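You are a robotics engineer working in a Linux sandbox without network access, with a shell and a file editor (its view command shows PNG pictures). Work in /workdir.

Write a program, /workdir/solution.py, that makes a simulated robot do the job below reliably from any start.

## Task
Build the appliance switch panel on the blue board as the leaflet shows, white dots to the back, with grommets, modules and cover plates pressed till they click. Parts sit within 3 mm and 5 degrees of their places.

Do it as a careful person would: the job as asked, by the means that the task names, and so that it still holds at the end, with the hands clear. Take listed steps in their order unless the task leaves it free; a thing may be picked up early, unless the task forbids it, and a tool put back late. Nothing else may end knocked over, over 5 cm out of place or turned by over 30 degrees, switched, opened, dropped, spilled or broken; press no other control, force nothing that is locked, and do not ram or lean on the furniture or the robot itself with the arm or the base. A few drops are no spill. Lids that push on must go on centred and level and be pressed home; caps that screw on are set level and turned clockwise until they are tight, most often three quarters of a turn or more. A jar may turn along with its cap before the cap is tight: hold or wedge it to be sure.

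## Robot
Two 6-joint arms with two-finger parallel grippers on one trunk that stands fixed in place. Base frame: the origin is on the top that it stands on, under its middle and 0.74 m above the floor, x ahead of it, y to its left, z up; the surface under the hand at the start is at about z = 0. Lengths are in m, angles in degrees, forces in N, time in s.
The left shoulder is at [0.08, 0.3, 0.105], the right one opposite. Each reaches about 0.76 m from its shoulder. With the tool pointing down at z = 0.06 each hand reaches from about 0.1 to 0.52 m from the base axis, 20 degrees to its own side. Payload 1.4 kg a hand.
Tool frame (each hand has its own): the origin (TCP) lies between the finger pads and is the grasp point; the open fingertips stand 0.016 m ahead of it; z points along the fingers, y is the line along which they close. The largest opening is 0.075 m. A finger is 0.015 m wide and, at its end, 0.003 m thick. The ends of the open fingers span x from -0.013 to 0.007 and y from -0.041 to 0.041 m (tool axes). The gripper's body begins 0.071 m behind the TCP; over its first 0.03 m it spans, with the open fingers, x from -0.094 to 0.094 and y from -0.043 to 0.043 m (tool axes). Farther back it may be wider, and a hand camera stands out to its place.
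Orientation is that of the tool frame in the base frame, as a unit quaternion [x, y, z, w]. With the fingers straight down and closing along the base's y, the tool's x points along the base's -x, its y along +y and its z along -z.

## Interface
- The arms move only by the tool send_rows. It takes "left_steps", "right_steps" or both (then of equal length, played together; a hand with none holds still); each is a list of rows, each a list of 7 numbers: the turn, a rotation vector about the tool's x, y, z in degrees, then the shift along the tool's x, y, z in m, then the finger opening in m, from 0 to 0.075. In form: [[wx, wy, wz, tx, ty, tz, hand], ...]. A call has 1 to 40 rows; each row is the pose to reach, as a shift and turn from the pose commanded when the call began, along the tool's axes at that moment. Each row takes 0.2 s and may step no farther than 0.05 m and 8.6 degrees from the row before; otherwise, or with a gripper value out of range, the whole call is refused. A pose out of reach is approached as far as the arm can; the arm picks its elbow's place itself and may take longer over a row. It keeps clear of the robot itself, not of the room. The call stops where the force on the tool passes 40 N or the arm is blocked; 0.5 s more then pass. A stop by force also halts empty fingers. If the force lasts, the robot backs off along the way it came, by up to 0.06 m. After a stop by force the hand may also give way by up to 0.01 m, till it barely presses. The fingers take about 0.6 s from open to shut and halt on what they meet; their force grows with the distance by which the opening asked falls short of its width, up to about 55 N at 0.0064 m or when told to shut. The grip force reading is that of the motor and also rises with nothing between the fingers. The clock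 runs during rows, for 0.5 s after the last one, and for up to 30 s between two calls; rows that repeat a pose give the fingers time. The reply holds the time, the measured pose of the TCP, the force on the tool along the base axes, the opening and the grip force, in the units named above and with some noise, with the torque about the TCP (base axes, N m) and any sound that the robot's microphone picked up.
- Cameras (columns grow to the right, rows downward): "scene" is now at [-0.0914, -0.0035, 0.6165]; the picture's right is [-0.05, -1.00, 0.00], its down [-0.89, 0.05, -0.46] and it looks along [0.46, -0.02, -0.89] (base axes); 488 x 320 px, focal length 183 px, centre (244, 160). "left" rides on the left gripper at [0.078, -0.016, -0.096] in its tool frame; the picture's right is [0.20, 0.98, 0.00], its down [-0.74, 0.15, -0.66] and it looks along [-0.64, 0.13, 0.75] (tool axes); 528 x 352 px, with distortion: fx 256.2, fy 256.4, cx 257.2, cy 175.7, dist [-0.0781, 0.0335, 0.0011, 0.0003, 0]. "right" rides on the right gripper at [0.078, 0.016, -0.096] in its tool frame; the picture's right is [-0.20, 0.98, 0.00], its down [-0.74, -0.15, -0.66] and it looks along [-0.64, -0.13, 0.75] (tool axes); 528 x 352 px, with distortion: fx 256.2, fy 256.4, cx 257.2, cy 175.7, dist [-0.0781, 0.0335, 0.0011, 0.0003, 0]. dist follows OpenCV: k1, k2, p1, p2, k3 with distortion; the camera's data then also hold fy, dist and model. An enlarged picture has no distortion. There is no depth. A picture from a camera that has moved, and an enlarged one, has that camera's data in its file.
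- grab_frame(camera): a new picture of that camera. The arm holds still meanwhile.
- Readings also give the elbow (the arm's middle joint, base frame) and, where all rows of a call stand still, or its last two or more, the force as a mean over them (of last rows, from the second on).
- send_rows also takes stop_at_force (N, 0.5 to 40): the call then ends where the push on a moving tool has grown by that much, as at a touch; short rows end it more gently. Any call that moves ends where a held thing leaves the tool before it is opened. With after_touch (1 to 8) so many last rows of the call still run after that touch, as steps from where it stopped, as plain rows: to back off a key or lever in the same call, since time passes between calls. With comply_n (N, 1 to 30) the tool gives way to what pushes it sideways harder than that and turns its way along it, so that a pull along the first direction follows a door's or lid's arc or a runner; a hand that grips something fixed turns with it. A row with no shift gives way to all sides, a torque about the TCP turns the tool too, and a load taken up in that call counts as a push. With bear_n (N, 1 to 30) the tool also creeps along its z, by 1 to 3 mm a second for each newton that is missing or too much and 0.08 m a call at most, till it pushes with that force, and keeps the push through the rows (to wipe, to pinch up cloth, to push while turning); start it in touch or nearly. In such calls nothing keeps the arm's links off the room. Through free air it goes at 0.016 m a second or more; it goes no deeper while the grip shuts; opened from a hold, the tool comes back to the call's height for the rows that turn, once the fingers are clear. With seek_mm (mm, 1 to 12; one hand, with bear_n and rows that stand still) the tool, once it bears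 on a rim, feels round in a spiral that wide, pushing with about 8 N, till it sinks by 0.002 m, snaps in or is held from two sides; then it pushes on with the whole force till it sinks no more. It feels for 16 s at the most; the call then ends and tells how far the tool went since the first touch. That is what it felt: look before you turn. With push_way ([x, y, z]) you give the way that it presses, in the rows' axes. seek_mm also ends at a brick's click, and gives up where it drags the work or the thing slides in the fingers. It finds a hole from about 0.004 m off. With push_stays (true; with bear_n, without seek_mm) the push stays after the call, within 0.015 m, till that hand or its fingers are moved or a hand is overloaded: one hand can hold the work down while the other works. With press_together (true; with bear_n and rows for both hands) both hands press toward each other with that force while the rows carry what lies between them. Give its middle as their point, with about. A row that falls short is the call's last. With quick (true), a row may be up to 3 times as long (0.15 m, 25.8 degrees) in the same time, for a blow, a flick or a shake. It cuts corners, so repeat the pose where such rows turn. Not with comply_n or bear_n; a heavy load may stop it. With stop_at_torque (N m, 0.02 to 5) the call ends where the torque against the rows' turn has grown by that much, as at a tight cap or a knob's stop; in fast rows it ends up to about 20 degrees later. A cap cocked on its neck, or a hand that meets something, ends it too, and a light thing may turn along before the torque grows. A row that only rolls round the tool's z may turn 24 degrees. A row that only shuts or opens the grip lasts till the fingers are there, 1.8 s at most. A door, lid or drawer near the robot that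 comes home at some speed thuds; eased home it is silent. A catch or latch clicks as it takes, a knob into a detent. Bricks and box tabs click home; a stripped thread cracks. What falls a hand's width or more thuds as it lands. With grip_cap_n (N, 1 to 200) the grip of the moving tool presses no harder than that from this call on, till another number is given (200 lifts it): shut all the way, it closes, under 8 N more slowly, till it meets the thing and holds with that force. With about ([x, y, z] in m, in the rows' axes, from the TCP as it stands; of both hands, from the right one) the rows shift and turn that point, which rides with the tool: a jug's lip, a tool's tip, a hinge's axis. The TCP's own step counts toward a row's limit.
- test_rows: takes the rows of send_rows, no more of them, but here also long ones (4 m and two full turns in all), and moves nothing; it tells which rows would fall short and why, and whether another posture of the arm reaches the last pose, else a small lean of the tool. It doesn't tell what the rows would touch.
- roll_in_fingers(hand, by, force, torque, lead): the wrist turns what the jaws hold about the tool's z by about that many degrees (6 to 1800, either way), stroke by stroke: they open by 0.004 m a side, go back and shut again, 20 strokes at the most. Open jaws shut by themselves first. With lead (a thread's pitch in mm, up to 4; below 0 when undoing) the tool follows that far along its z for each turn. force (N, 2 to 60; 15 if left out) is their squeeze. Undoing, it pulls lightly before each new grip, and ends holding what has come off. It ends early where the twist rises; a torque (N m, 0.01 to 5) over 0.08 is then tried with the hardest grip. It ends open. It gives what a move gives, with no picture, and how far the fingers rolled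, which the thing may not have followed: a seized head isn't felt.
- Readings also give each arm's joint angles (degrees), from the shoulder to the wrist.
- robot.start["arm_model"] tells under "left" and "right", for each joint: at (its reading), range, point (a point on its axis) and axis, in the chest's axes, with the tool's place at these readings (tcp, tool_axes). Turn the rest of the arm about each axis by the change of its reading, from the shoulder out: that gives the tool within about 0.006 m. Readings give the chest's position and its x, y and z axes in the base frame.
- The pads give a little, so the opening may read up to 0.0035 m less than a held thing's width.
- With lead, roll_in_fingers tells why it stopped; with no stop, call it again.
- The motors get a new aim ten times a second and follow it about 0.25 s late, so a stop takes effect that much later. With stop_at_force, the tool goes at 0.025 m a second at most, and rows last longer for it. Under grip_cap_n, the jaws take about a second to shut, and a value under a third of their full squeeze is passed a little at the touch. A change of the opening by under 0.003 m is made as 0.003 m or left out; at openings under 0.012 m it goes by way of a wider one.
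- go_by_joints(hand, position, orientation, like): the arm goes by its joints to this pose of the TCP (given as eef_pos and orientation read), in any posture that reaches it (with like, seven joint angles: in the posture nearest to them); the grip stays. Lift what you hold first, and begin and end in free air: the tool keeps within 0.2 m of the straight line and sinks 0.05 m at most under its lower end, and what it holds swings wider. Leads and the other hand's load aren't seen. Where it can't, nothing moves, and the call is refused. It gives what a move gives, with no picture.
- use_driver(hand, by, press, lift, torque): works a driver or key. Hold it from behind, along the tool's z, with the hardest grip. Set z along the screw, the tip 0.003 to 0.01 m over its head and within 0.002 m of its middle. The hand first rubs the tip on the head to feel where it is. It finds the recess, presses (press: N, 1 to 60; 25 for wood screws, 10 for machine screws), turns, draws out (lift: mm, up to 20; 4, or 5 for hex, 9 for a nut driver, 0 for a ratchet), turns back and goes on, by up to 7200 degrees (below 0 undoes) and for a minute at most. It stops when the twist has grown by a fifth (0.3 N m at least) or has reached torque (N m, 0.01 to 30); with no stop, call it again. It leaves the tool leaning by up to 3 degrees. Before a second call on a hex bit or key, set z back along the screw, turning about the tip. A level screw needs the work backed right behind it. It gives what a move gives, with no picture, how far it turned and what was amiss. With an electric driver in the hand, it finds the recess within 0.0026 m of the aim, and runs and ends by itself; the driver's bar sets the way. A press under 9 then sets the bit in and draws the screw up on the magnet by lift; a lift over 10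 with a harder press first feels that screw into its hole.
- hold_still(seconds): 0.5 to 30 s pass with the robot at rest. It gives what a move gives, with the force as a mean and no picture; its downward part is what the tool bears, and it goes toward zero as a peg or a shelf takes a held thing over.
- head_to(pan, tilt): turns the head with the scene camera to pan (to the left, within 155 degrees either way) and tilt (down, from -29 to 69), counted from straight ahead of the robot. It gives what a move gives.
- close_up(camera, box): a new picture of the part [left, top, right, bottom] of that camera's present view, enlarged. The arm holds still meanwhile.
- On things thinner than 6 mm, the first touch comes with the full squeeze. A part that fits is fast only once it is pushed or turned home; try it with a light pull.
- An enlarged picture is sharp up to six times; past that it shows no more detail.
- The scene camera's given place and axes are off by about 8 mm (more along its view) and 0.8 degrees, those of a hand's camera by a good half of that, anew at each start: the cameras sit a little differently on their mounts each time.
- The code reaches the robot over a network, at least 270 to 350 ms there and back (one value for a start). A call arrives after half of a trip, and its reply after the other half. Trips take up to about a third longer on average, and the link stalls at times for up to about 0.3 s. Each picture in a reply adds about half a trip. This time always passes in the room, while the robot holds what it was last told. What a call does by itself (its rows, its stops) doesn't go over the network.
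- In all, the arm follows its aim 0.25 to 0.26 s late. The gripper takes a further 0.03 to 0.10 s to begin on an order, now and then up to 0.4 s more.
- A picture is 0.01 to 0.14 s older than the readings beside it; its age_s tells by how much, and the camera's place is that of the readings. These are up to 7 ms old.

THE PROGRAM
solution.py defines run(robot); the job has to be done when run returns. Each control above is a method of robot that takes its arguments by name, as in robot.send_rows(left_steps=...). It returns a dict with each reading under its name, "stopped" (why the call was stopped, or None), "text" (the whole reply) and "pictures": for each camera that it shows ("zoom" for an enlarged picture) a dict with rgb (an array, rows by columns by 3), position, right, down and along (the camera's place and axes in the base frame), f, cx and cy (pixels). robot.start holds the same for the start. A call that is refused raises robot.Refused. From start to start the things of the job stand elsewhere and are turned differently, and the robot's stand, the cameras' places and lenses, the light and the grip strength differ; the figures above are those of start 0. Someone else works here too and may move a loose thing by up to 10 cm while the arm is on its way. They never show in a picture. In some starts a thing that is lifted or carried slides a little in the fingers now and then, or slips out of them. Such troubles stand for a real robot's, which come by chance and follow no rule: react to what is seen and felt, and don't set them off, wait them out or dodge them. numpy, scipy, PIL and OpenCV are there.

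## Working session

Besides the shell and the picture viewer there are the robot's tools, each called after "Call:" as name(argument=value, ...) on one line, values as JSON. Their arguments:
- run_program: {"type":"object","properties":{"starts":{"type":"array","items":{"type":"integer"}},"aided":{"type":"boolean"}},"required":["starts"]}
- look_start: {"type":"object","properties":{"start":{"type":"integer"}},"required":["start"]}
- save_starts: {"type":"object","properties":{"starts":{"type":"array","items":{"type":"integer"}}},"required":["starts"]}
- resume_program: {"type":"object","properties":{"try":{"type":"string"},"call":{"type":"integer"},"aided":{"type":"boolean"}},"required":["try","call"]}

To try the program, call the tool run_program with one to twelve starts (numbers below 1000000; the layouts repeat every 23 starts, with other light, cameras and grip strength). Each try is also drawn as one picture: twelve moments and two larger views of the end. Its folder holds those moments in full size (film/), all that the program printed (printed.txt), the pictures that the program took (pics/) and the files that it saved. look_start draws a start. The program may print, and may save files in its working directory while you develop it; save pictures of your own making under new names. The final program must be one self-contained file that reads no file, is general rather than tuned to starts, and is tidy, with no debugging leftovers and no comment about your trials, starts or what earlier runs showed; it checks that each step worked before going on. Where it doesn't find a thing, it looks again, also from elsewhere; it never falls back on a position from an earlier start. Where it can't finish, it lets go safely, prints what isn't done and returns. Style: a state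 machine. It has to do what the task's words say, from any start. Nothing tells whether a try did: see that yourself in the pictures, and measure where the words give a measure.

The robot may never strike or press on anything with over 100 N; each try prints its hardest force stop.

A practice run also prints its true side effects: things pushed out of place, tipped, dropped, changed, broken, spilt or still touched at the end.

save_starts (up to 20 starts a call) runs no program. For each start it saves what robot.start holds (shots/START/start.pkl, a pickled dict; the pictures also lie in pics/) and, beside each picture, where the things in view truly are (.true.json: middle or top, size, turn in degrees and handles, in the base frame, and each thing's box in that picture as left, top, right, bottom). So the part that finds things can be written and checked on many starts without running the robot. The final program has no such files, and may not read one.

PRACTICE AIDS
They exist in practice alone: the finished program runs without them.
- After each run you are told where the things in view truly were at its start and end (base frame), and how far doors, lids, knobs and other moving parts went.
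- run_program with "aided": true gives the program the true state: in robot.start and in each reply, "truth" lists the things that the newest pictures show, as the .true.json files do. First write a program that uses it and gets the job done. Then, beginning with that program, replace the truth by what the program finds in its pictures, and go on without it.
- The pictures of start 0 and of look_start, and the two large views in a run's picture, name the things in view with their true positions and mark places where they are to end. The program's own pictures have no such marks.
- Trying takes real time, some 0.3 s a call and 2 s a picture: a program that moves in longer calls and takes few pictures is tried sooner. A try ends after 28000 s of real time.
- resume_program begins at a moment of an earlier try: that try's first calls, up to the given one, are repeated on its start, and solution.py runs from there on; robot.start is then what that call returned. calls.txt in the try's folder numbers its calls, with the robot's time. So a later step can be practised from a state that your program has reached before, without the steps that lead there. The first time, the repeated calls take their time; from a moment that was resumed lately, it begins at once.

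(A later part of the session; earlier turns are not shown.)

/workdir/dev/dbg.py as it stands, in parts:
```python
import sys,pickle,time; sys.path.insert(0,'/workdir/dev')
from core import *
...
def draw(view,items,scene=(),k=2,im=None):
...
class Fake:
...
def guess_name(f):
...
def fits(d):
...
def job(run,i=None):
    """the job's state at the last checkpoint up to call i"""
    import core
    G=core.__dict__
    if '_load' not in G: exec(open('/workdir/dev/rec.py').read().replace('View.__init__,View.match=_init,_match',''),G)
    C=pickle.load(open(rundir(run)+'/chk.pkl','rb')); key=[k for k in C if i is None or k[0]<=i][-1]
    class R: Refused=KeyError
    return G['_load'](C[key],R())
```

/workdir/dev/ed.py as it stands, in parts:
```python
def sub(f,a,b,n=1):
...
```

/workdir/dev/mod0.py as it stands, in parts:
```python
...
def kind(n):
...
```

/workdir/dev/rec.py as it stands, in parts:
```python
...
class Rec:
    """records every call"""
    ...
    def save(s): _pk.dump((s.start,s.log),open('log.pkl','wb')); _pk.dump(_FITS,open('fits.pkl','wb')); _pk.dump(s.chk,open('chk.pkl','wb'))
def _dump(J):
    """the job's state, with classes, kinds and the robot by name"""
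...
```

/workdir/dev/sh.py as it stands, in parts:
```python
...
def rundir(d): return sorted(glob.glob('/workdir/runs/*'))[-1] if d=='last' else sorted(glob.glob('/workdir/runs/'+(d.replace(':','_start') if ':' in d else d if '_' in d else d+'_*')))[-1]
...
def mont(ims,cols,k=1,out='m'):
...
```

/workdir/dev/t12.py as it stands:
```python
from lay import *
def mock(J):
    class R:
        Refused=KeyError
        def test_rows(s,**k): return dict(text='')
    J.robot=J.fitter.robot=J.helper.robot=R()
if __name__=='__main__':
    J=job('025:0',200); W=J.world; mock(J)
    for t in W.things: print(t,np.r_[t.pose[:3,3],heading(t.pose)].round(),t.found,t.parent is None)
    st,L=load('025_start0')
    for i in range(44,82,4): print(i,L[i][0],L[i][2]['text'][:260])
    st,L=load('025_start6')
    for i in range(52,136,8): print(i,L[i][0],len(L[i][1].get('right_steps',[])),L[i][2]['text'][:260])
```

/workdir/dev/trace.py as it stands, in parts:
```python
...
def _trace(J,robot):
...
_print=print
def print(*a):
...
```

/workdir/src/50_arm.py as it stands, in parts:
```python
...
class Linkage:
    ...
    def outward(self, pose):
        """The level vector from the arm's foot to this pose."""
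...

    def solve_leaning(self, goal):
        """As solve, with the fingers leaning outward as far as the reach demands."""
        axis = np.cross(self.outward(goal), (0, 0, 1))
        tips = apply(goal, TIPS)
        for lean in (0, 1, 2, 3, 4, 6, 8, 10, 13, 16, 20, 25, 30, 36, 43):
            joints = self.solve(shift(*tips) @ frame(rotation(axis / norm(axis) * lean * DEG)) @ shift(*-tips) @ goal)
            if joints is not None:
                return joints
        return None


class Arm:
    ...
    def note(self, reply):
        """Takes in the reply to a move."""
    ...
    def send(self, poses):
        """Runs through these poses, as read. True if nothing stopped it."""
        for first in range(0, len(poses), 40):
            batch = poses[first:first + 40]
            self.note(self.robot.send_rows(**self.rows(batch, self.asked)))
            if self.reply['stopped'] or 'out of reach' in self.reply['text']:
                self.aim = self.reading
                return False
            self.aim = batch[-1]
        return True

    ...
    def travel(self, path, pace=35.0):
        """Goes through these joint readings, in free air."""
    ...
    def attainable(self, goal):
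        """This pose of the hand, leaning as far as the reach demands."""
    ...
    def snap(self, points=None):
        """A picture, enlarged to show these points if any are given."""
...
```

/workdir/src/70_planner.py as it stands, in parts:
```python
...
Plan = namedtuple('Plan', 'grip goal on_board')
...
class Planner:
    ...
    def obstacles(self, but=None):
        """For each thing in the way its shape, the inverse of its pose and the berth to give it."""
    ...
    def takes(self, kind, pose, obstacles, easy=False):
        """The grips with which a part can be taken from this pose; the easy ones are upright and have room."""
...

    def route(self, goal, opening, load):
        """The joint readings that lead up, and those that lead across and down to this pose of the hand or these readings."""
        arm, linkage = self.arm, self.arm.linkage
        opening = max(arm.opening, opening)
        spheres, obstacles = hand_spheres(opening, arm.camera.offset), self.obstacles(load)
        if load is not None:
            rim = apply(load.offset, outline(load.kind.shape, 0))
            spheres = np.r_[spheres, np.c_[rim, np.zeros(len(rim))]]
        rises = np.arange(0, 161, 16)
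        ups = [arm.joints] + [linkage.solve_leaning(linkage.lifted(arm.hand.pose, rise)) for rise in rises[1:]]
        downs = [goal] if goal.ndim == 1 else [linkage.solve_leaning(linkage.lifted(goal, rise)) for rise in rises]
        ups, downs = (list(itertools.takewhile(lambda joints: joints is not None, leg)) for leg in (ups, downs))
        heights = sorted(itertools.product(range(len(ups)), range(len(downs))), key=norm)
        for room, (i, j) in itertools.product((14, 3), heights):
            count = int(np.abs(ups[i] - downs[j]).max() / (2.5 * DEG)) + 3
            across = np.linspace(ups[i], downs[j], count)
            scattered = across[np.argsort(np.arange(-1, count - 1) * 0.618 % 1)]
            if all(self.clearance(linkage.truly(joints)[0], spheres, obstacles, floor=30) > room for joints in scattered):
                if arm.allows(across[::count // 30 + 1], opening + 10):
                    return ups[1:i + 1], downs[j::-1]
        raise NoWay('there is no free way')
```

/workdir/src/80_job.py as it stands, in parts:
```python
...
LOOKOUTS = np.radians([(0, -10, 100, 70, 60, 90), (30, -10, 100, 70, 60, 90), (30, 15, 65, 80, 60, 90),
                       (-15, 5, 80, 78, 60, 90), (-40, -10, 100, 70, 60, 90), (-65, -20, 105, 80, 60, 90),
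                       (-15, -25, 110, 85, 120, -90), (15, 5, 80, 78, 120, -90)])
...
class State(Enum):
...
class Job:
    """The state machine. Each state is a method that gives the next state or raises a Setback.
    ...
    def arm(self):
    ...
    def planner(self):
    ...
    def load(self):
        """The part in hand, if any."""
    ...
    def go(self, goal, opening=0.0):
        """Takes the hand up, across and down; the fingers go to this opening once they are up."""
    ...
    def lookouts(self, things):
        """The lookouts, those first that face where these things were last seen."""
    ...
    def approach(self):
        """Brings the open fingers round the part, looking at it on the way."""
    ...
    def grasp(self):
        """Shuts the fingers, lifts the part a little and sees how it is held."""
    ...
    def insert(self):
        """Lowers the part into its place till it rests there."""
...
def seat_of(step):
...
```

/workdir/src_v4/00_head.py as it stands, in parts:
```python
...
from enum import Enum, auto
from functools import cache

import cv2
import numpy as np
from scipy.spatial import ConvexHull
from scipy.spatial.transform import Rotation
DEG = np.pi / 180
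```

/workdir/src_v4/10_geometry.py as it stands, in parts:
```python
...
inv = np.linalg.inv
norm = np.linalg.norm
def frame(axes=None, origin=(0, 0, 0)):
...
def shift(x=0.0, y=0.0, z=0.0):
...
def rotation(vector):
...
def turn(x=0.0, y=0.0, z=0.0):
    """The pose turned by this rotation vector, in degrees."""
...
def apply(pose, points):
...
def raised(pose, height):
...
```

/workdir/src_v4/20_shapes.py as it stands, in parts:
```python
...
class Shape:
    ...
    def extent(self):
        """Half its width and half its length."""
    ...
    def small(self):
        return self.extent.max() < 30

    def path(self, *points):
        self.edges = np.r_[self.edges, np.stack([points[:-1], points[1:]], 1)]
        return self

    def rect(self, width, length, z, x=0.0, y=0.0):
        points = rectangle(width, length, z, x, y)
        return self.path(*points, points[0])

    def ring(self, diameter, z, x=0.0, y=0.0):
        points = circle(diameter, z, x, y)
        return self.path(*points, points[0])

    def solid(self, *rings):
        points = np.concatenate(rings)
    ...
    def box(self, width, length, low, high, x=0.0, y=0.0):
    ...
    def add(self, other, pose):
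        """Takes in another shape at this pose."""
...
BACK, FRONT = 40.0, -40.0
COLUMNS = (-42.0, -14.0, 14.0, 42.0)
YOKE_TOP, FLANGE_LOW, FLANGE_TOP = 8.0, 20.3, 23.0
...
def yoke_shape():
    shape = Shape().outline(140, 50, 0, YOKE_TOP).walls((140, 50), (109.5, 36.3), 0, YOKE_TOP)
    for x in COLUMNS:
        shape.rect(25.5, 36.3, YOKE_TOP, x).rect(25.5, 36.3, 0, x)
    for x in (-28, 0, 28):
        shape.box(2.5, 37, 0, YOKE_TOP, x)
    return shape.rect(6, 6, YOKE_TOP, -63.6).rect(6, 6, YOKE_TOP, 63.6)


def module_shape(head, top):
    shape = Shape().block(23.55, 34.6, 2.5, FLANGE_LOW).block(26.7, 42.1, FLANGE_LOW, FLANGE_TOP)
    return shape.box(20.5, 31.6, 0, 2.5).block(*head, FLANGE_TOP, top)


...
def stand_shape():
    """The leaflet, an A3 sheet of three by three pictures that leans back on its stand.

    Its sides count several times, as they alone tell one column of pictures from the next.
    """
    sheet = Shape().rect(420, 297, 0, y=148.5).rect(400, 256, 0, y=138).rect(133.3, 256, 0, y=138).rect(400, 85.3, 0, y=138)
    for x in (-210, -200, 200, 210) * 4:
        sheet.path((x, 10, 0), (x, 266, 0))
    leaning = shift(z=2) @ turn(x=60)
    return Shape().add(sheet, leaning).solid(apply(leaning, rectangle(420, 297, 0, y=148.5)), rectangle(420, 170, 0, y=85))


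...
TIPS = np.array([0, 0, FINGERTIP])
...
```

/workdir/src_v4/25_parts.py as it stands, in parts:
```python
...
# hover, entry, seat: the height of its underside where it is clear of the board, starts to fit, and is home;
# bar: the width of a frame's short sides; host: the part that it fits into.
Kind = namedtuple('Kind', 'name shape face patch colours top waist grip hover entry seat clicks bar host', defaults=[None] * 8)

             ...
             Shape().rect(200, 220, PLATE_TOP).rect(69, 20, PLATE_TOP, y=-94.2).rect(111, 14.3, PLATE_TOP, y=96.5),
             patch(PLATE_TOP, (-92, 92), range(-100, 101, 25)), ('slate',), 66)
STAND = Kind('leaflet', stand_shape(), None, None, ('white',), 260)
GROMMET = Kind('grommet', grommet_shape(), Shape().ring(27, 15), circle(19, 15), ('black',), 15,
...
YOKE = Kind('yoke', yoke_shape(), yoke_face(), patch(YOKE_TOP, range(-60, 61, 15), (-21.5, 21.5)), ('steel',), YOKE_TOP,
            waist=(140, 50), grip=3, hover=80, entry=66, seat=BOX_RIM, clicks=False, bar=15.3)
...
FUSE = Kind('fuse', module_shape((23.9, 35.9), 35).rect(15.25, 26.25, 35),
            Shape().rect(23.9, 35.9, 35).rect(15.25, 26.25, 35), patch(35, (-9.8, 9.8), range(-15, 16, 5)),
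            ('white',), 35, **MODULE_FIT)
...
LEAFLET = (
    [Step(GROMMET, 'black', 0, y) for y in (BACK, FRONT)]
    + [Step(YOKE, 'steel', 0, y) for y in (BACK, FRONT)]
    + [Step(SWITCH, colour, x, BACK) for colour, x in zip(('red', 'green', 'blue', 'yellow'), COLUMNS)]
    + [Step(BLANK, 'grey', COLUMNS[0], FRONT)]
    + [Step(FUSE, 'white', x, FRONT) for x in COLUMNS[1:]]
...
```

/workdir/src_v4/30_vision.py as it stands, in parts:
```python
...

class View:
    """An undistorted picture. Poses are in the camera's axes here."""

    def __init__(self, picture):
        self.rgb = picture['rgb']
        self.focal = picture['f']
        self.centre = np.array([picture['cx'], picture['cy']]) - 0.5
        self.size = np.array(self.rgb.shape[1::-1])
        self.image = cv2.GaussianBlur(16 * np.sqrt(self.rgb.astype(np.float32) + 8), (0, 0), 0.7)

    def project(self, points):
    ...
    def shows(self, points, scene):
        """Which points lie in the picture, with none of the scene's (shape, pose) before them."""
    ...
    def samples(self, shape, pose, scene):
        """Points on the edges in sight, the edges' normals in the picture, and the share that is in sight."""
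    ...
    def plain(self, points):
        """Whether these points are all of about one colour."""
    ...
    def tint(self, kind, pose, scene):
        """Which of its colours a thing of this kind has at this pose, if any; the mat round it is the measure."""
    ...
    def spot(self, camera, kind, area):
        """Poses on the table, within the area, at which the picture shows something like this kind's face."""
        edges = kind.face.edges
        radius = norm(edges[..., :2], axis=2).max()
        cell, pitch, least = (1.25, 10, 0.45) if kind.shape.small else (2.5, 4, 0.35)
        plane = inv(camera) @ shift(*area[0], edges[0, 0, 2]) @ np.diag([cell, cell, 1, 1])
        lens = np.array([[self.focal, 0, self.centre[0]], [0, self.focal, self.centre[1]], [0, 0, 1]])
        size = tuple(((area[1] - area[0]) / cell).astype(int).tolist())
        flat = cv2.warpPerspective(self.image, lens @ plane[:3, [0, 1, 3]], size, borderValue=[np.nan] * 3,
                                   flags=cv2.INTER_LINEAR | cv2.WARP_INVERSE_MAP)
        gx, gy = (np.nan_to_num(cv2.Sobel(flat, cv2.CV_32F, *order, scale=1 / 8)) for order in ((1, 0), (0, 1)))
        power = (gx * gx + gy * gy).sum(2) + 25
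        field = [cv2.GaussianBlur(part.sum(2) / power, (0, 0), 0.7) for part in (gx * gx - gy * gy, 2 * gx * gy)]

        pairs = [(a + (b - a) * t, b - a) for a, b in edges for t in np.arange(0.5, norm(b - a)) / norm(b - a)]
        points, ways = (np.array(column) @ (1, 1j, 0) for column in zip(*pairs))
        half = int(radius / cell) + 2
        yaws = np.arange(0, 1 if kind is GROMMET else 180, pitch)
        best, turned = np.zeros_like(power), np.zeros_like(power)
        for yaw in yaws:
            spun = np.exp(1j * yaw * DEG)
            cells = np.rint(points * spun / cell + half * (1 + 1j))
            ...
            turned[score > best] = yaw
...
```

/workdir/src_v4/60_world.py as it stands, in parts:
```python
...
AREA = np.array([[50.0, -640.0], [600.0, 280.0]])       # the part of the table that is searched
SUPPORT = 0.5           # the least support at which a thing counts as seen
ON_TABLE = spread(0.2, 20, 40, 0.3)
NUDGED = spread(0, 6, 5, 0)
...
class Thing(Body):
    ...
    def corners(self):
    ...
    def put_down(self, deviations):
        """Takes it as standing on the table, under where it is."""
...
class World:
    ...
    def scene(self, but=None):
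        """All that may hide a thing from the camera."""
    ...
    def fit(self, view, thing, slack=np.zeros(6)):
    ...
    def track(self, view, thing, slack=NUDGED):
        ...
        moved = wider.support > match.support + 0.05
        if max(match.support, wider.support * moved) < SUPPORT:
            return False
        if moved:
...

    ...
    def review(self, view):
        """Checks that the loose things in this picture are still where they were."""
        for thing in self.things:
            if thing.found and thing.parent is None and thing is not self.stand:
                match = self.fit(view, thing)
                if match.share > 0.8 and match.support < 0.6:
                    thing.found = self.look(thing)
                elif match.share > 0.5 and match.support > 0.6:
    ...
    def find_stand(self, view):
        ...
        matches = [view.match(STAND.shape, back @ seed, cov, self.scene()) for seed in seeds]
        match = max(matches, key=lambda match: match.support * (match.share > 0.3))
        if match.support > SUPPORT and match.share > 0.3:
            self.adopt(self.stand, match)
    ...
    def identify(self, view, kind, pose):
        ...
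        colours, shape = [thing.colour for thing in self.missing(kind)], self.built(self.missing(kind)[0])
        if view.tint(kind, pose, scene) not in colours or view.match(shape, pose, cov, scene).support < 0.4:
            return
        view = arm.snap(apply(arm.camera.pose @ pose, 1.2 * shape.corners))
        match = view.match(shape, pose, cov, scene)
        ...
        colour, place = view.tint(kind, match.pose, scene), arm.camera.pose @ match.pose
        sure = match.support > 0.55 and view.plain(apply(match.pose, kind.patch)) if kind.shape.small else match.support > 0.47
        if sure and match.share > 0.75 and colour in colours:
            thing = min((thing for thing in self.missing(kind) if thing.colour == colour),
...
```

View /workdir/pics/m.png

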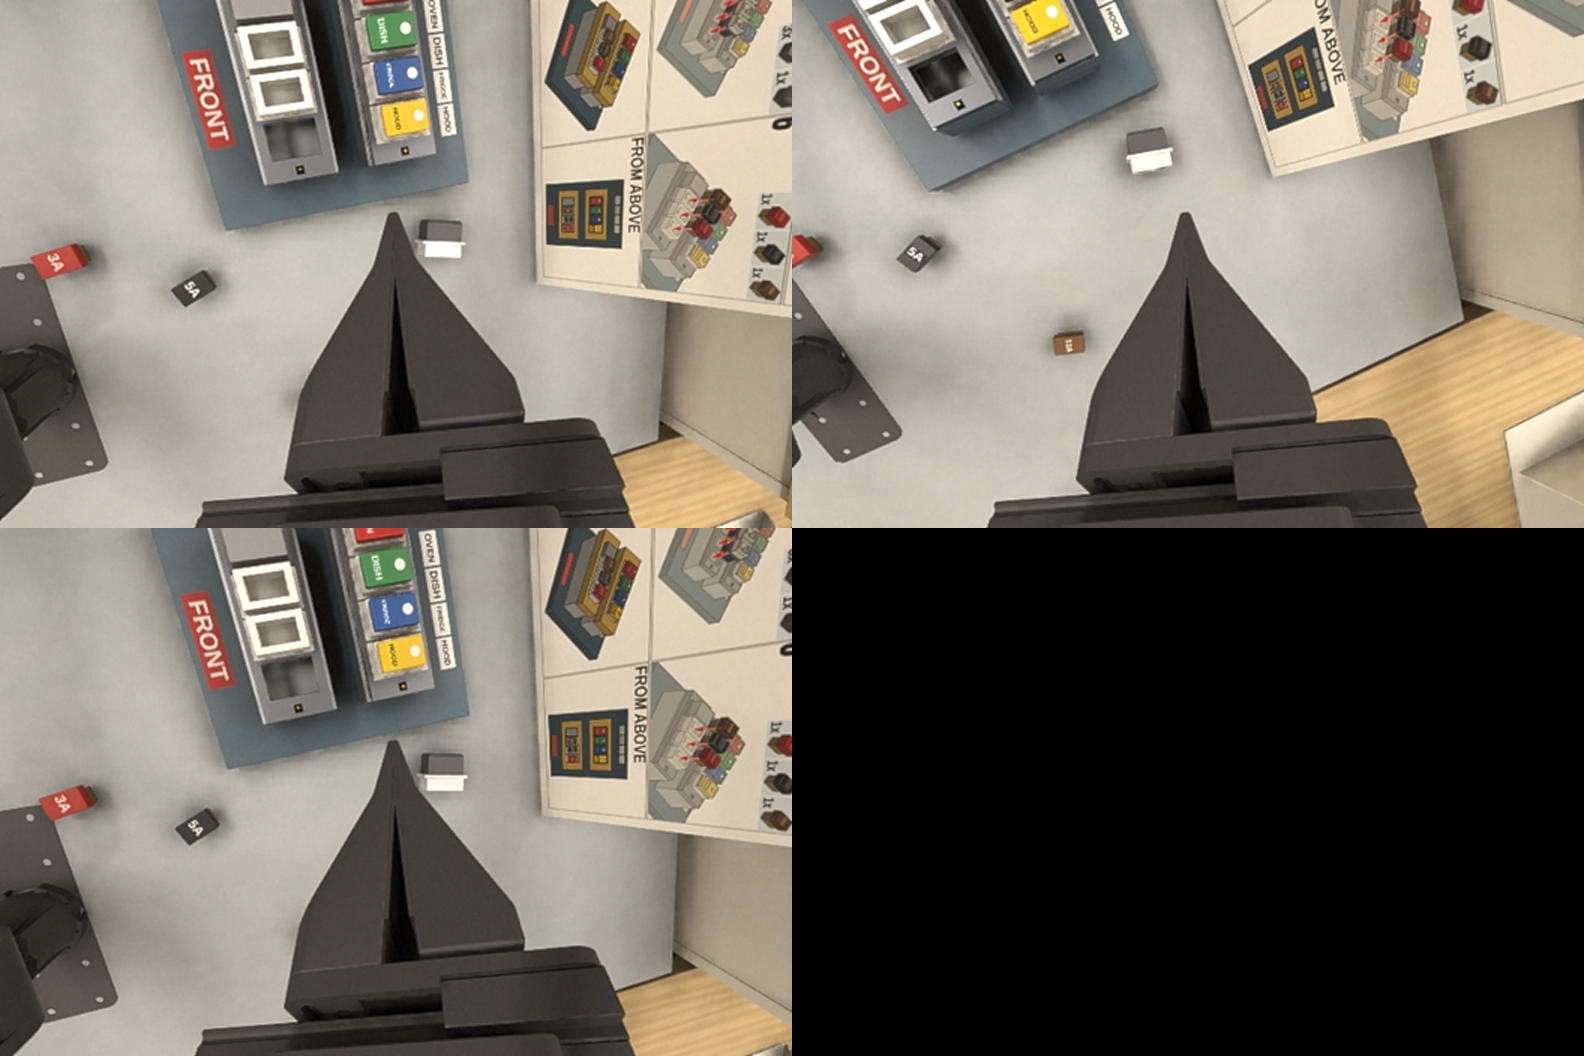

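```bash
cd /workdir/dev && export OMP_NUM_THREADS=1 && cat > ../src/35_fallen.py <<'E'
# ---------------------------------------------------------------- vision for fallen parts

SPAN = 24           # how many cells round a place a fallen part is looked for
RANGE = 280.0       # the usual distance from the camera


def facing(way):
    """The least turn that takes the z axis to this direction."""
    return frame(Rotation.align_vectors([way], [(0, 0, 1)])[0].as_matrix())


@cache
def aspects(shape):
    """A shape's poses about its middle as seen from all sides, and for each its edges as a row over a square of cells."""
    half = int(shape.radius / shape.cell) + 3
    side = 2 * half + 1
    eye = View(dict(rgb=np.zeros((3 * side, 3 * side, 3)), f=3 * RANGE / shape.cell, cx=1.5 * side, cy=1.5 * side))
    poses, rows = [], []
    for index, z in enumerate(np.linspace(-0.995, 0.995 if shape.small else -0.3, 90)):
        bearing = index * 0.618 % 1 * np.pi         # every part looks much the same after half a turn
        pose = inv(facing(np.r_[np.sqrt(1 - z * z) * np.array([np.cos(bearing), np.sin(bearing)]), z])) @ shift(*-shape.middle)
        points, normals, _ = eye.samples(shape, raised(pose, RANGE), [])
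        places, ways = (eye.project(points) - eye.centre) @ (1, 1j) / 3, normals @ (1, 1j)
        for roll in range(0, 360, 10 if shape.small else 5):
            spun = np.exp(1j * roll * DEG)
            cells = np.rint(places * spun + half * (1 + 1j))
            columns = np.clip(cells.imag * side + cells.real, 0, side * side - 1).astype(int)
            weights = np.conj(ways * spun) ** 2 / (len(ways) + 40)
            rows.append(sparse.coo_matrix((weights, (0 * columns, columns)), (1, side * side), np.complex64))
            poses.append(turn(z=roll) @ pose)
    return poses, sparse.vstack(rows, 'csr'), half


class Patch:
    """The edges round a place in a picture, as seen head on, less those of the known things."""

    def __init__(self, view, shape, place, known):
        self.shape, self.aim, self.focal = shape, facing(place), norm(place) / shape.cell
        self.half = aspects(shape)[2] + SPAN
        rays = self.aim[:3, :3] @ inv([[self.focal, 0, self.half], [0, self.focal, self.half], [0, 0, 1]])
        image = cv2.GaussianBlur(view.image, (0, 0), 0.4 * view.focal / self.focal)
        field = edge_field(warped(image, view.lens @ rays, (2 * self.half + 1,) * 2)) @ (1, 1j)
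        explained = np.zeros_like(field)
        cells, ways = self.cells(*known)
        np.add.at(explained, cells, ways)
        explained = 12 * blurred(explained, 1.2)
        field *= 1 - np.clip((field * np.conj(explained)).real / (np.abs(field) + 1e-6), 0, 1)
        self.field = blurred(field, 0.8).astype(np.complex64)

    def cells(self, points, normals):
        """The cells on which these edge points fall, and their doubled directions."""
        points = apply(inv(self.aim), points)
        cells = np.rint(self.focal * points[:, :2] / points[:, 2:] + self.half).astype(int)
        inside = ((cells >= 0) & (cells <= 2 * self.half)).all(1)
        return (cells[inside, 1], cells[inside, 0]), (normals[inside] @ (1, 1j)) ** 2

    def score(self, points, normals):
        cells, ways = self.cells(points, normals)
        return (self.field[cells] * np.conj(ways)).real.sum() / max(len(points), 1)

    def sightings(self, count):
        """The likeliest poses of the shape here, each with its score."""
        if np.abs(self.field[SPAN // 2:-SPAN // 2, SPAN // 2:-SPAN // 2]).sum() < 25:
            return []
        poses, rows, half = aspects(self.shape)
        windows = np.lib.stride_tricks.sliding_window_view(self.field, (2 * half + 1,) * 2)[::2, ::2]
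        scores = (rows @ windows.reshape(-1, rows.shape[1]).T).real
        found = []
        for aspect in np.argsort(-scores.max(1))[:count]:
            y, x = 2 * np.array(divmod(scores[aspect].argmax(), len(windows))) - SPAN
            found.append((scores[aspect].max(), self.aim @ shift(*self.shape.cell * np.array([x, y, self.focal])) @ poses[aspect]))
        return found


def blurred(field, sigma):
    return cv2.GaussianBlur(field.real, (0, 0), sigma) + 1j * cv2.GaussianBlur(field.imag, (0, 0), sigma)
E
cat > /tmp/e2.py <<'E'
import sys; sys.path.insert(0,'/workdir/dev')
from ed import sub
sub('00_head.py','from scipy.spatial import ConvexHull','from scipy import sparse\nfrom scipy.spatial import ConvexHull')
sub('20_shapes.py','''        return self.extent.max() < 30
''','''        return self.extent.max() < 30

    @property
    def cell(self):
        """The grain at which it is looked for."""
        return 1.25 if self.small else 2.5

    @property
    def middle(self):
        return np.array([0, 0, self.corners[:, 2].max() / 2])

    @property
    def radius(self):
        return norm(self.corners - self.middle, axis=1).max()
''')
sub('20_shapes.py','return shape.box(20.5, 31.6, 0, 2.5)','return shape.rect(20.5, 31.6, 0).box(20.5, 31.6, 0, 2.5)')
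sub('30_vision.py','''class View:
''','''def warped(image, mapping, size):
    return cv2.warpPerspective(image, mapping, size, borderValue=[np.nan] * 3, flags=cv2.INTER_LINEAR | cv2.WARP_INVERSE_MAP)


def edge_field(image):
    """For each pixel the cosine and sine of twice its slope's direction; they fade where there is no edge."""
    gx, gy = (np.nan_to_num(cv2.Sobel(image, cv2.CV_32F, *order, scale=1 / 8)) for order in ((1, 0), (0, 1)))
    return np.stack([gx * gx - gy * gy, 2 * gx * gy], -1).sum(2) / ((gx * gx + gy * gy).sum(2)[..., None] + 25)


class View:
''')
sub('30_vision.py','''        self.size = np''','''        self.lens = np.array([[self.focal, 0, self.centre[0]], [0, self.focal, self.centre[1]], [0, 0, 1]])
        self.size = np''')
sub('30_vision.py','''        cell, pitch, least = (1.25, 10, 0.45) if kind.shape.small else (2.5, 4, 0.35)
''','''        cell, (pitch, least) = kind.shape.cell, (10, 0.45) if kind.shape.small else (4, 0.35)
''')
sub('30_vision.py','''        lens = np.array([[self.focal, 0, self.centre[0]], [0, self.focal, self.centre[1]], [0, 0, 1]])
        size = tuple(((area[1] - area[0]) / cell).astype(int).tolist())
        flat = cv2.warpPerspective(self.image, lens @ plane[:3, [0, 1, 3]], size, borderValue=[np.nan] * 3,
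                                   flags=cv2.INTER_LINEAR | cv2.WARP_INVERSE_MAP)
        gx, gy = (np.nan_to_num(cv2.Sobel(flat, cv2.CV_32F, *order, scale=1 / 8)) for order in ((1, 0), (0, 1)))
        power = (gx * gx + gy * gy).sum(2) + 25
        field = [cv2.GaussianBlur(part.sum(2) / power, (0, 0), 0.7) for part in (gx * gx - gy * gy, 2 * gx * gy)]
''','''        size = tuple(((area[1] - area[0]) / cell).astype(int).tolist())
        field = cv2.split(cv2.GaussianBlur(edge_field(warped(self.image, self.lens @ plane[:3, [0, 1, 3]], size)), (0, 0), 0.7))
''')
sub('30_vision.py','np.zeros_like(power), np.zeros_like(power)','np.zeros_like(field)')
E
python3 /tmp/e2.py; python3 build.py; cat > t17.py <<'E'
from dbg import *
from t12 import mock
def replay(run,a,j):
    J=job(run,a); mock(J); st,L=load(rundir(run).split('/')[-1])
    for i in range(a,j):
        if L[i][0]=='send_rows': J.arm.note(L[i][2])
    return J,View(L[j][2]['pictures']['zoom'])
if __name__=='__main__':
  C=pickle.load(open(rundir('025:17')+'/chk.pkl','rb')); print([k for k in C if 600<k[0]<700])
  t0=time.time(); aspects(FUSE.shape); print('aspects',time.time()-t0,aspects(FUSE.shape)[1].nnz)
  ims=[]
  for j in (644,648,670):
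    a=[k[0] for k in C if k[0]<=j][-1]
    J,v=replay('025:17',a,j); W=J.world; scene=W.scene(); back=inv(J.arm.camera.pose); sh=FUSE.shape
    t0=time.time(); S=[v.samples(s,p,scene)[:2] for s,p in scene]; known=[np.concatenate(x) for x in zip(*S)]; print('known',time.time()-t0)
    pl=np.array([(x,y,14) for x in range(100,600,60) for y in range(-600,200,60)]+[(x,y,z) for x in range(200,450,60) for y in range(-200,100,60) for z in (70,)],float)
    pl=apply(back,pl); pl=pl[v.shows(pl,[])]; t0=time.time(); R=[]
    for p in pl:
        P=Patch(v,sh,p,known); R+=[(s,T,P) for s,T in P.sightings(1)]
    R.sort(key=lambda r:-r[0]); print(j,len(pl),len(R),time.time()-t0)
    im=None
    for s,T,P in R[:5]:
        print('  %.2f'%s,apply(J.arm.camera.pose@T,sh.middle),(J.arm.camera.pose@T)[:3,2]); im=draw(v,[(sh,T)],im=im)
    ims.append(im)
  mont(ims,2,1.5)
E
python3 t17.py
```

```text
[(606, 'choose'), (641, 'choose'), (641, 'recover'), (642, 'search'), (667, 'recover'), (668, 'search'), (696, 'choose'), (696, 'recover'), (697, 'search')]
aspects 0.7172372341156006 781468
known 0.07831215858459473
644 92 92 115.24164199829102
  0.55 [ 431.33 -249.12    1.7 ] [-0.23 -0.96  0.14]
  0.55 [ 595.58 -251.19   29.43] [ 0.67 -0.01  0.74]
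  0.52 [ 418.77 -242.7    20.34] [-0.26 -0.96  0.12]
  0.47 [ 547.58 -503.93    8.29] [ 0.1   0.78 -0.61]
  0.47 [ 326.94 -501.08   31.61] [-0.18 -0.73  0.66]
known 0.10399079322814941
648 81 81 97.9856915473938
  0.53 [ 588.91 -241.35   19.  ] [ 0.82 -0.03  0.58]
  0.53 [ 421.27 -241.45   15.31] [-0.21 -0.97 -0.12]
  0.48 [ 426.47 -244.1     5.95] [-0.26 -0.96 -0.06]
  0.47 [ 350.91 -531.56    6.27] [ 0.02 -0.64 -0.77]
  0.47 [ 520.16 -621.09   34.13] [ 0.41  0.74 -0.53]
known 0.06768035888671875
670 92 92 91.43439841270447
  0.55 [ 593.21 -253.89   27.75] [0.77 0.02 0.64]
  0.54 [ 423.53 -243.93   21.48] [-0.26 -0.95  0.18]
  0.54 [ 430.9  -248.41    2.22] [-0.25 -0.96  0.14]
  0.48 [ 568.15 -520.43  -17.45] [ 0.28  0.76 -0.59]
  0.48 [ 598.04 -108.66   30.65] [ 0.73 -0.39  0.56]
```

```bash
cd /workdir/dev && export OMP_NUM_THREADS=1 && cat > /tmp/e3.py <<'E'
import sys; sys.path.insert(0,'/workdir/dev')
from ed import sub
sub('50_arm.py','''    def solve_leaning(self, goal):
        """As solve, with the fingers leaning outward as far as the reach demands."""
        axis = np.cross(self.outward(goal), (0, 0, 1))
        tips = apply(goal, TIPS)
''','''    def solve_leaning(self, goal, pivot=TIPS):
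        """As solve, with the fingers leaning outward, about a point of the tool, as far as the reach demands."""
        axis = np.cross(self.outward(goal), (0, 0, 1))
        pivot = apply(goal, pivot)
''')
sub('50_arm.py','shift(*tips) @ frame(rotation(axis / norm(axis) * lean * DEG)) @ shift(*-tips) @ goal','shift(*pivot) @ frame(rotation(axis / norm(axis) * lean * DEG)) @ shift(*-pivot) @ goal')
sub('70_planner.py','''    def route(''','''    def vantages(self, thing):
        """Joint readings from which the camera has a close view of a thing, each from another side."""
        linkage, place = self.arm.linkage, shift(*thing.middle)
        x, y, _ = linkage.outward(place)
        poses = [place @ turn(z=np.arctan2(y, x) / DEG + side) @ turn(x=180) @ shift(*-IN_VIEW) for side in (90, 270, 180, 135, 225)]
        return [joints for joints in (linkage.solve_leaning(pose, IN_VIEW) for pose in poses) if joints is not None]

    def route(''')
sub('70_planner.py','''POST = ''','''IN_VIEW = np.array([-25, 0, 150])       # a point of the tool that its camera sees well past the fingers
POST = ''')
sub('60_world.py','''    @property
    def placed(self):''','''    @property
    def middle(self):
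        return apply(self.pose, self.kind.shape.middle)

    @property
    def placed(self):''')
# 2
sub('25_parts.py','''# bar: the width of a frame's short sides; host: the part that it fits into.
Kind = namedtuple('Kind', 'name shape face patch colours top waist grip hover entry seat clicks bar host', defaults=[None] * 8)''',
'''# bar: the width of a frame's short sides; host: the part that it fits into;
# support: how well a picture has to support its edges for it to count as seen.
Kind = namedtuple('Kind', 'name shape face patch colours top waist grip hover entry seat clicks bar host support',
                  defaults=[None] * 8 + [0.6])''')
sub('25_parts.py',"('slate',), 66)","('slate',), 66, support=0.47)")
sub('25_parts.py',"('white',), 260)","('white',), 260, support=0.66)")
sub('60_world.py','''SUPPORT = 0.5           # the least support at which a thing counts as seen
''','')
sub('60_world.py','wider.support * moved) < SUPPORT','wider.support * moved) < thing.kind.support')
sub('60_world.py','''        match = max(matches, key=lambda match: match.support * (match.share > 0.3))
        if match.support > SUPPORT and match.share > 0.3:''','''        match = max(matches, key=lambda match: match.support * (match.share > 0.23))
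        if match.support > STAND.support and match.share > 0.23:''')
sub('60_world.py','''            if thing.found and thing.parent is None and thing is not self.stand:
                match = self.fit(view, thing)
                if match.share > 0.8 and match.support < 0.6:
''','''            if thing.found and thing.parent is None:
                match = self.fit(view, thing)
                if thing is self.stand:
                    thing.found = match.share < 0.25 or match.support > 0.55
                elif match.share > 0.8 and match.support < 0.6:
''')
sub('60_world.py','''        if view.tint(kind, pose, scene) not in colours or view.match(shape, pose, cov, scene).support < 0.4:
            return
''','''        if view.tint(kind, pose, scene) not in colours:
            return
        seeds = [pose @ shift(x) for x in ((0, -PITCH, PITCH) if kind is YOKE else (0,))]       # a yoke's windows look alike
        support, pose = max(((view.match(shape, seed, cov, scene).support, seed) for seed in seeds), key=itemgetter(0))
        if support < 0.4:
            return
''')
sub('60_world.py','''        sure = match.support > 0.55 and view.plain(apply(match.pose, kind.patch)) if kind.shape.small else match.support > 0.47
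        if sure and match.share > 0.75 and colour in colours:''','''        plain = not kind.shape.small or view.plain(apply(match.pose, kind.patch))
        if plain and match.support > kind.support and match.share > 0.75 and colour in colours:''')
sub('00_head.py','from functools import cache\n','from functools import cache\nfrom operator import itemgetter\n')
sub('20_shapes.py','COLUMNS = (-42.0, -14.0, 14.0, 42.0)','COLUMNS, PITCH = (-42.0, -14.0, 14.0, 42.0), 28.0')
sub('20_shapes.py','for x in (-28, 0, 28):','for x in (-PITCH, 0, PITCH):')
E
python3 /tmp/e3.py; python3 - <<'E'
import sys; sys.path.insert(0,'/workdir/dev')
from dbg import *
from collections import defaultdict
S=defaultdict(list)
for s in (0,2,3,4,5,6,7,8,9,10,11,13):
    d=rundir(f'026:{s}'); F=pickle.load(open(d+'/fits.pkl','rb')); L=pickle.load(open(d+'/log.pkl','rb'))[1]
    last={}
    for f in F:
        if f['by'].startswith('identify') and L[f['i']][1]['box']!=[0,0,528,352]: last[f['i']]=f
    for f in last.values():
        if f['r'][4]>.75: S[guess_name(f)].append(round(f['r'][3],2))
for k in S: print(k,len(S[k]),np.sort(S[k])[:22])
E
cat > drop.py <<'E'
_BUILD=[0,2,2,3,4,6,8,10,12,13,15,5]
def _mosaic(J,robot,rec,what):
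    a=J.arm; W=J.world; i=len(robot.log); a.snap()
    for y in range(4):
        for x in range(4): robot.close_up(camera=a.side,box=[132*x,88*y,132*x+132,88*y+88])
    rec.append(dict(i=i,what=what,job=_dump(J),truth=robot.log[i][2].get('truth')))
def run(robot):
    global _STOP
    robot=Rec(robot); rec=[]
    seed=int(abs(robot.start['right_joint angles'][1])*10+abs(robot.start['head pan, tilt'][0])*100); rng=np.random.default_rng(seed)
    try:
        J=Job(robot); _STOP=_BUILD[seed%12]; J.finish=lambda:State.END; _trace(J,robot); J.run(); W=J.world; a=J.arm
        loose=[t for t in W.things[2:] if t not in J.fitted and t.found]
        order=loose[:2]+[loose[2:][i] for i in rng.permutation(len(loose[2:]))[:5]]
        for part in order:
            try:
                robot.tag='drop'; P=J.planner; g=next(P.takes(part.kind,part.pose,P.obstacles(part)),None)
                if g is None: continue
                step=[s for s in LEAFLET if s.kind is part.kind and s.colour==part.colour][0]
                J.part,J.plan=part,Plan(g,seat_of(step),True)
                if J.approach() is not State.GRASP: continue
                J.grasp()
                goal=a.attainable(raised(W.board.pose@seat_of(step),part.kind.hover-part.kind.seat)@inv(part.offset))
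                up,on=J.planner.route(goal,0,part); a.travel(up,20); u=rng.uniform(.45,1.05); j0=a.joints
                if u<1:
                    a.travel([j0+(on[0]-j0)*u],20)
                else: a.travel(on,20)
                a.asked=g.width+14; a.send([a.aim]*2+[a.aim@shift(*rng.normal(size=2)*4*k,0) for k in(1,)])
                print('DROP',part,part.pose[:3,3].round(),a.reply.get('heard'))
                part.put_down(ON_TABLE); part.found=False
                for k,v in enumerate(J.planner.vantages(part)[:2]+[J.lookouts([part])[0]]):
                    with suppress(NoWay):
                        J.go(v); W.review(a.snap()); _mosaic(J,robot,rec,(W.things.index(part),k))
            except Setback as e:
                print('SETBACK',e)
                if J.load: break
        _print('built',len(J.fitted),'views',len(rec))
    finally: robot.save(); _pk.dump(rec,open('drops.pkl','wb'))
E
python3 build.py rec.py opt.py trace.py drop.py; python3 - <<'E'
import pickle
for s in range(20):
    st=pickle.load(open(f'/workdir/shots/{s}/start.pkl','rb'))
    seed=int(abs(st['right_joint angles'][1])*10+abs(st['head pan, tilt'][0])*100); print(s,[0,2,2,3,4,6,8,10,12,13,15,5][seed%12],end=' | ')
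E
```

```text
board 17 [0.4  0.45 0.47 0.49 0.51 0.82 0.83 0.84 0.86 0.87 0.89 0.89 0.9  0.91 0.93 0.93 0.93]
grommet 52 [0.27 0.27 0.32 0.34 0.35 0.36 0.36 0.36 0.36 0.38 0.39 0.39 0.39 0.4  0.4  0.41 0.41 0.41 0.41 0.43 0.43 0.45]
carrier 78 [0.25 0.3  0.3  0.34 0.36 0.36 0.36 0.39 0.39 0.4  0.4  0.43 0.43 0.43 0.45 0.48 0.48 0.5  0.51 0.51 0.52 0.53]
cover 26 [0.66 0.71 0.74 0.75 0.76 0.76 0.78 0.81 0.81 0.81 0.82 0.82 0.83 0.84 0.84 0.85 0.86 0.87 0.87 0.87 0.88 0.89]
yoke 26 [0.46 0.48 0.49 0.56 0.56 0.57 0.58 0.6  0.6  0.63 0.64 0.65 0.67 0.7  0.72 0.74 0.8  0.8  0.81 0.82 0.84 0.85]
module 118 [0.28 0.29 0.31 0.32 0.33 0.35 0.35 0.35 0.36 0.4  0.41 0.41 0.42 0.42 0.45 0.48 0.49 0.5  0.53 0.55 0.57 0.58]
0 6 | 1 12 | 2 15 | 3 2 | 4 13 | 5 13 | 6 0 | 7 4 | 8 12 | 9 3 | 10 15 | 11 13 | 12 5 | 13 3 | 14 15 | 15 8 | 16 2 | 17 4 | 18 8 | 19 13 | 
```

```bash
cd /workdir/dev && export OMP_NUM_THREADS=1 && python3 -c "
from ed import sub
sub('60_world.py','match.support > kind.support and match.share > 0.75','match.support > min(kind.support, 0.55) and match.share > 0.75')
" && python3 build.py rec.py opt.py trace.py drop.py && python3 - <<'E'
import sys; sys.path.insert(0,'/workdir/dev')
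from dbg import *
from t12 import mock
# replay the first search of two starts as a smoke test
for run in ('026:4','026:8'):
    st,L=load(rundir(run).split('/')[-1])
    class R:
        start=st; Refused=KeyError
        def test_rows(**k): return dict(text='')
    st['pictures']['right']['rgb']=st['pictures']['left']['rgb']=np.zeros((352,528,3),np.uint8)
    J=job(run,60); mock(J); print(len(J.planner.vantages(J.world.things[3])), J.planner.route(LOOKOUTS[1],0,None))
E
```

```text
5 ([], [array([ 0.52, -0.17,  1.75,  1.22,  1.05,  1.57])])
5 ([], [array([ 0.52, -0.17,  1.75,  1.22,  1.05,  1.57])])
```

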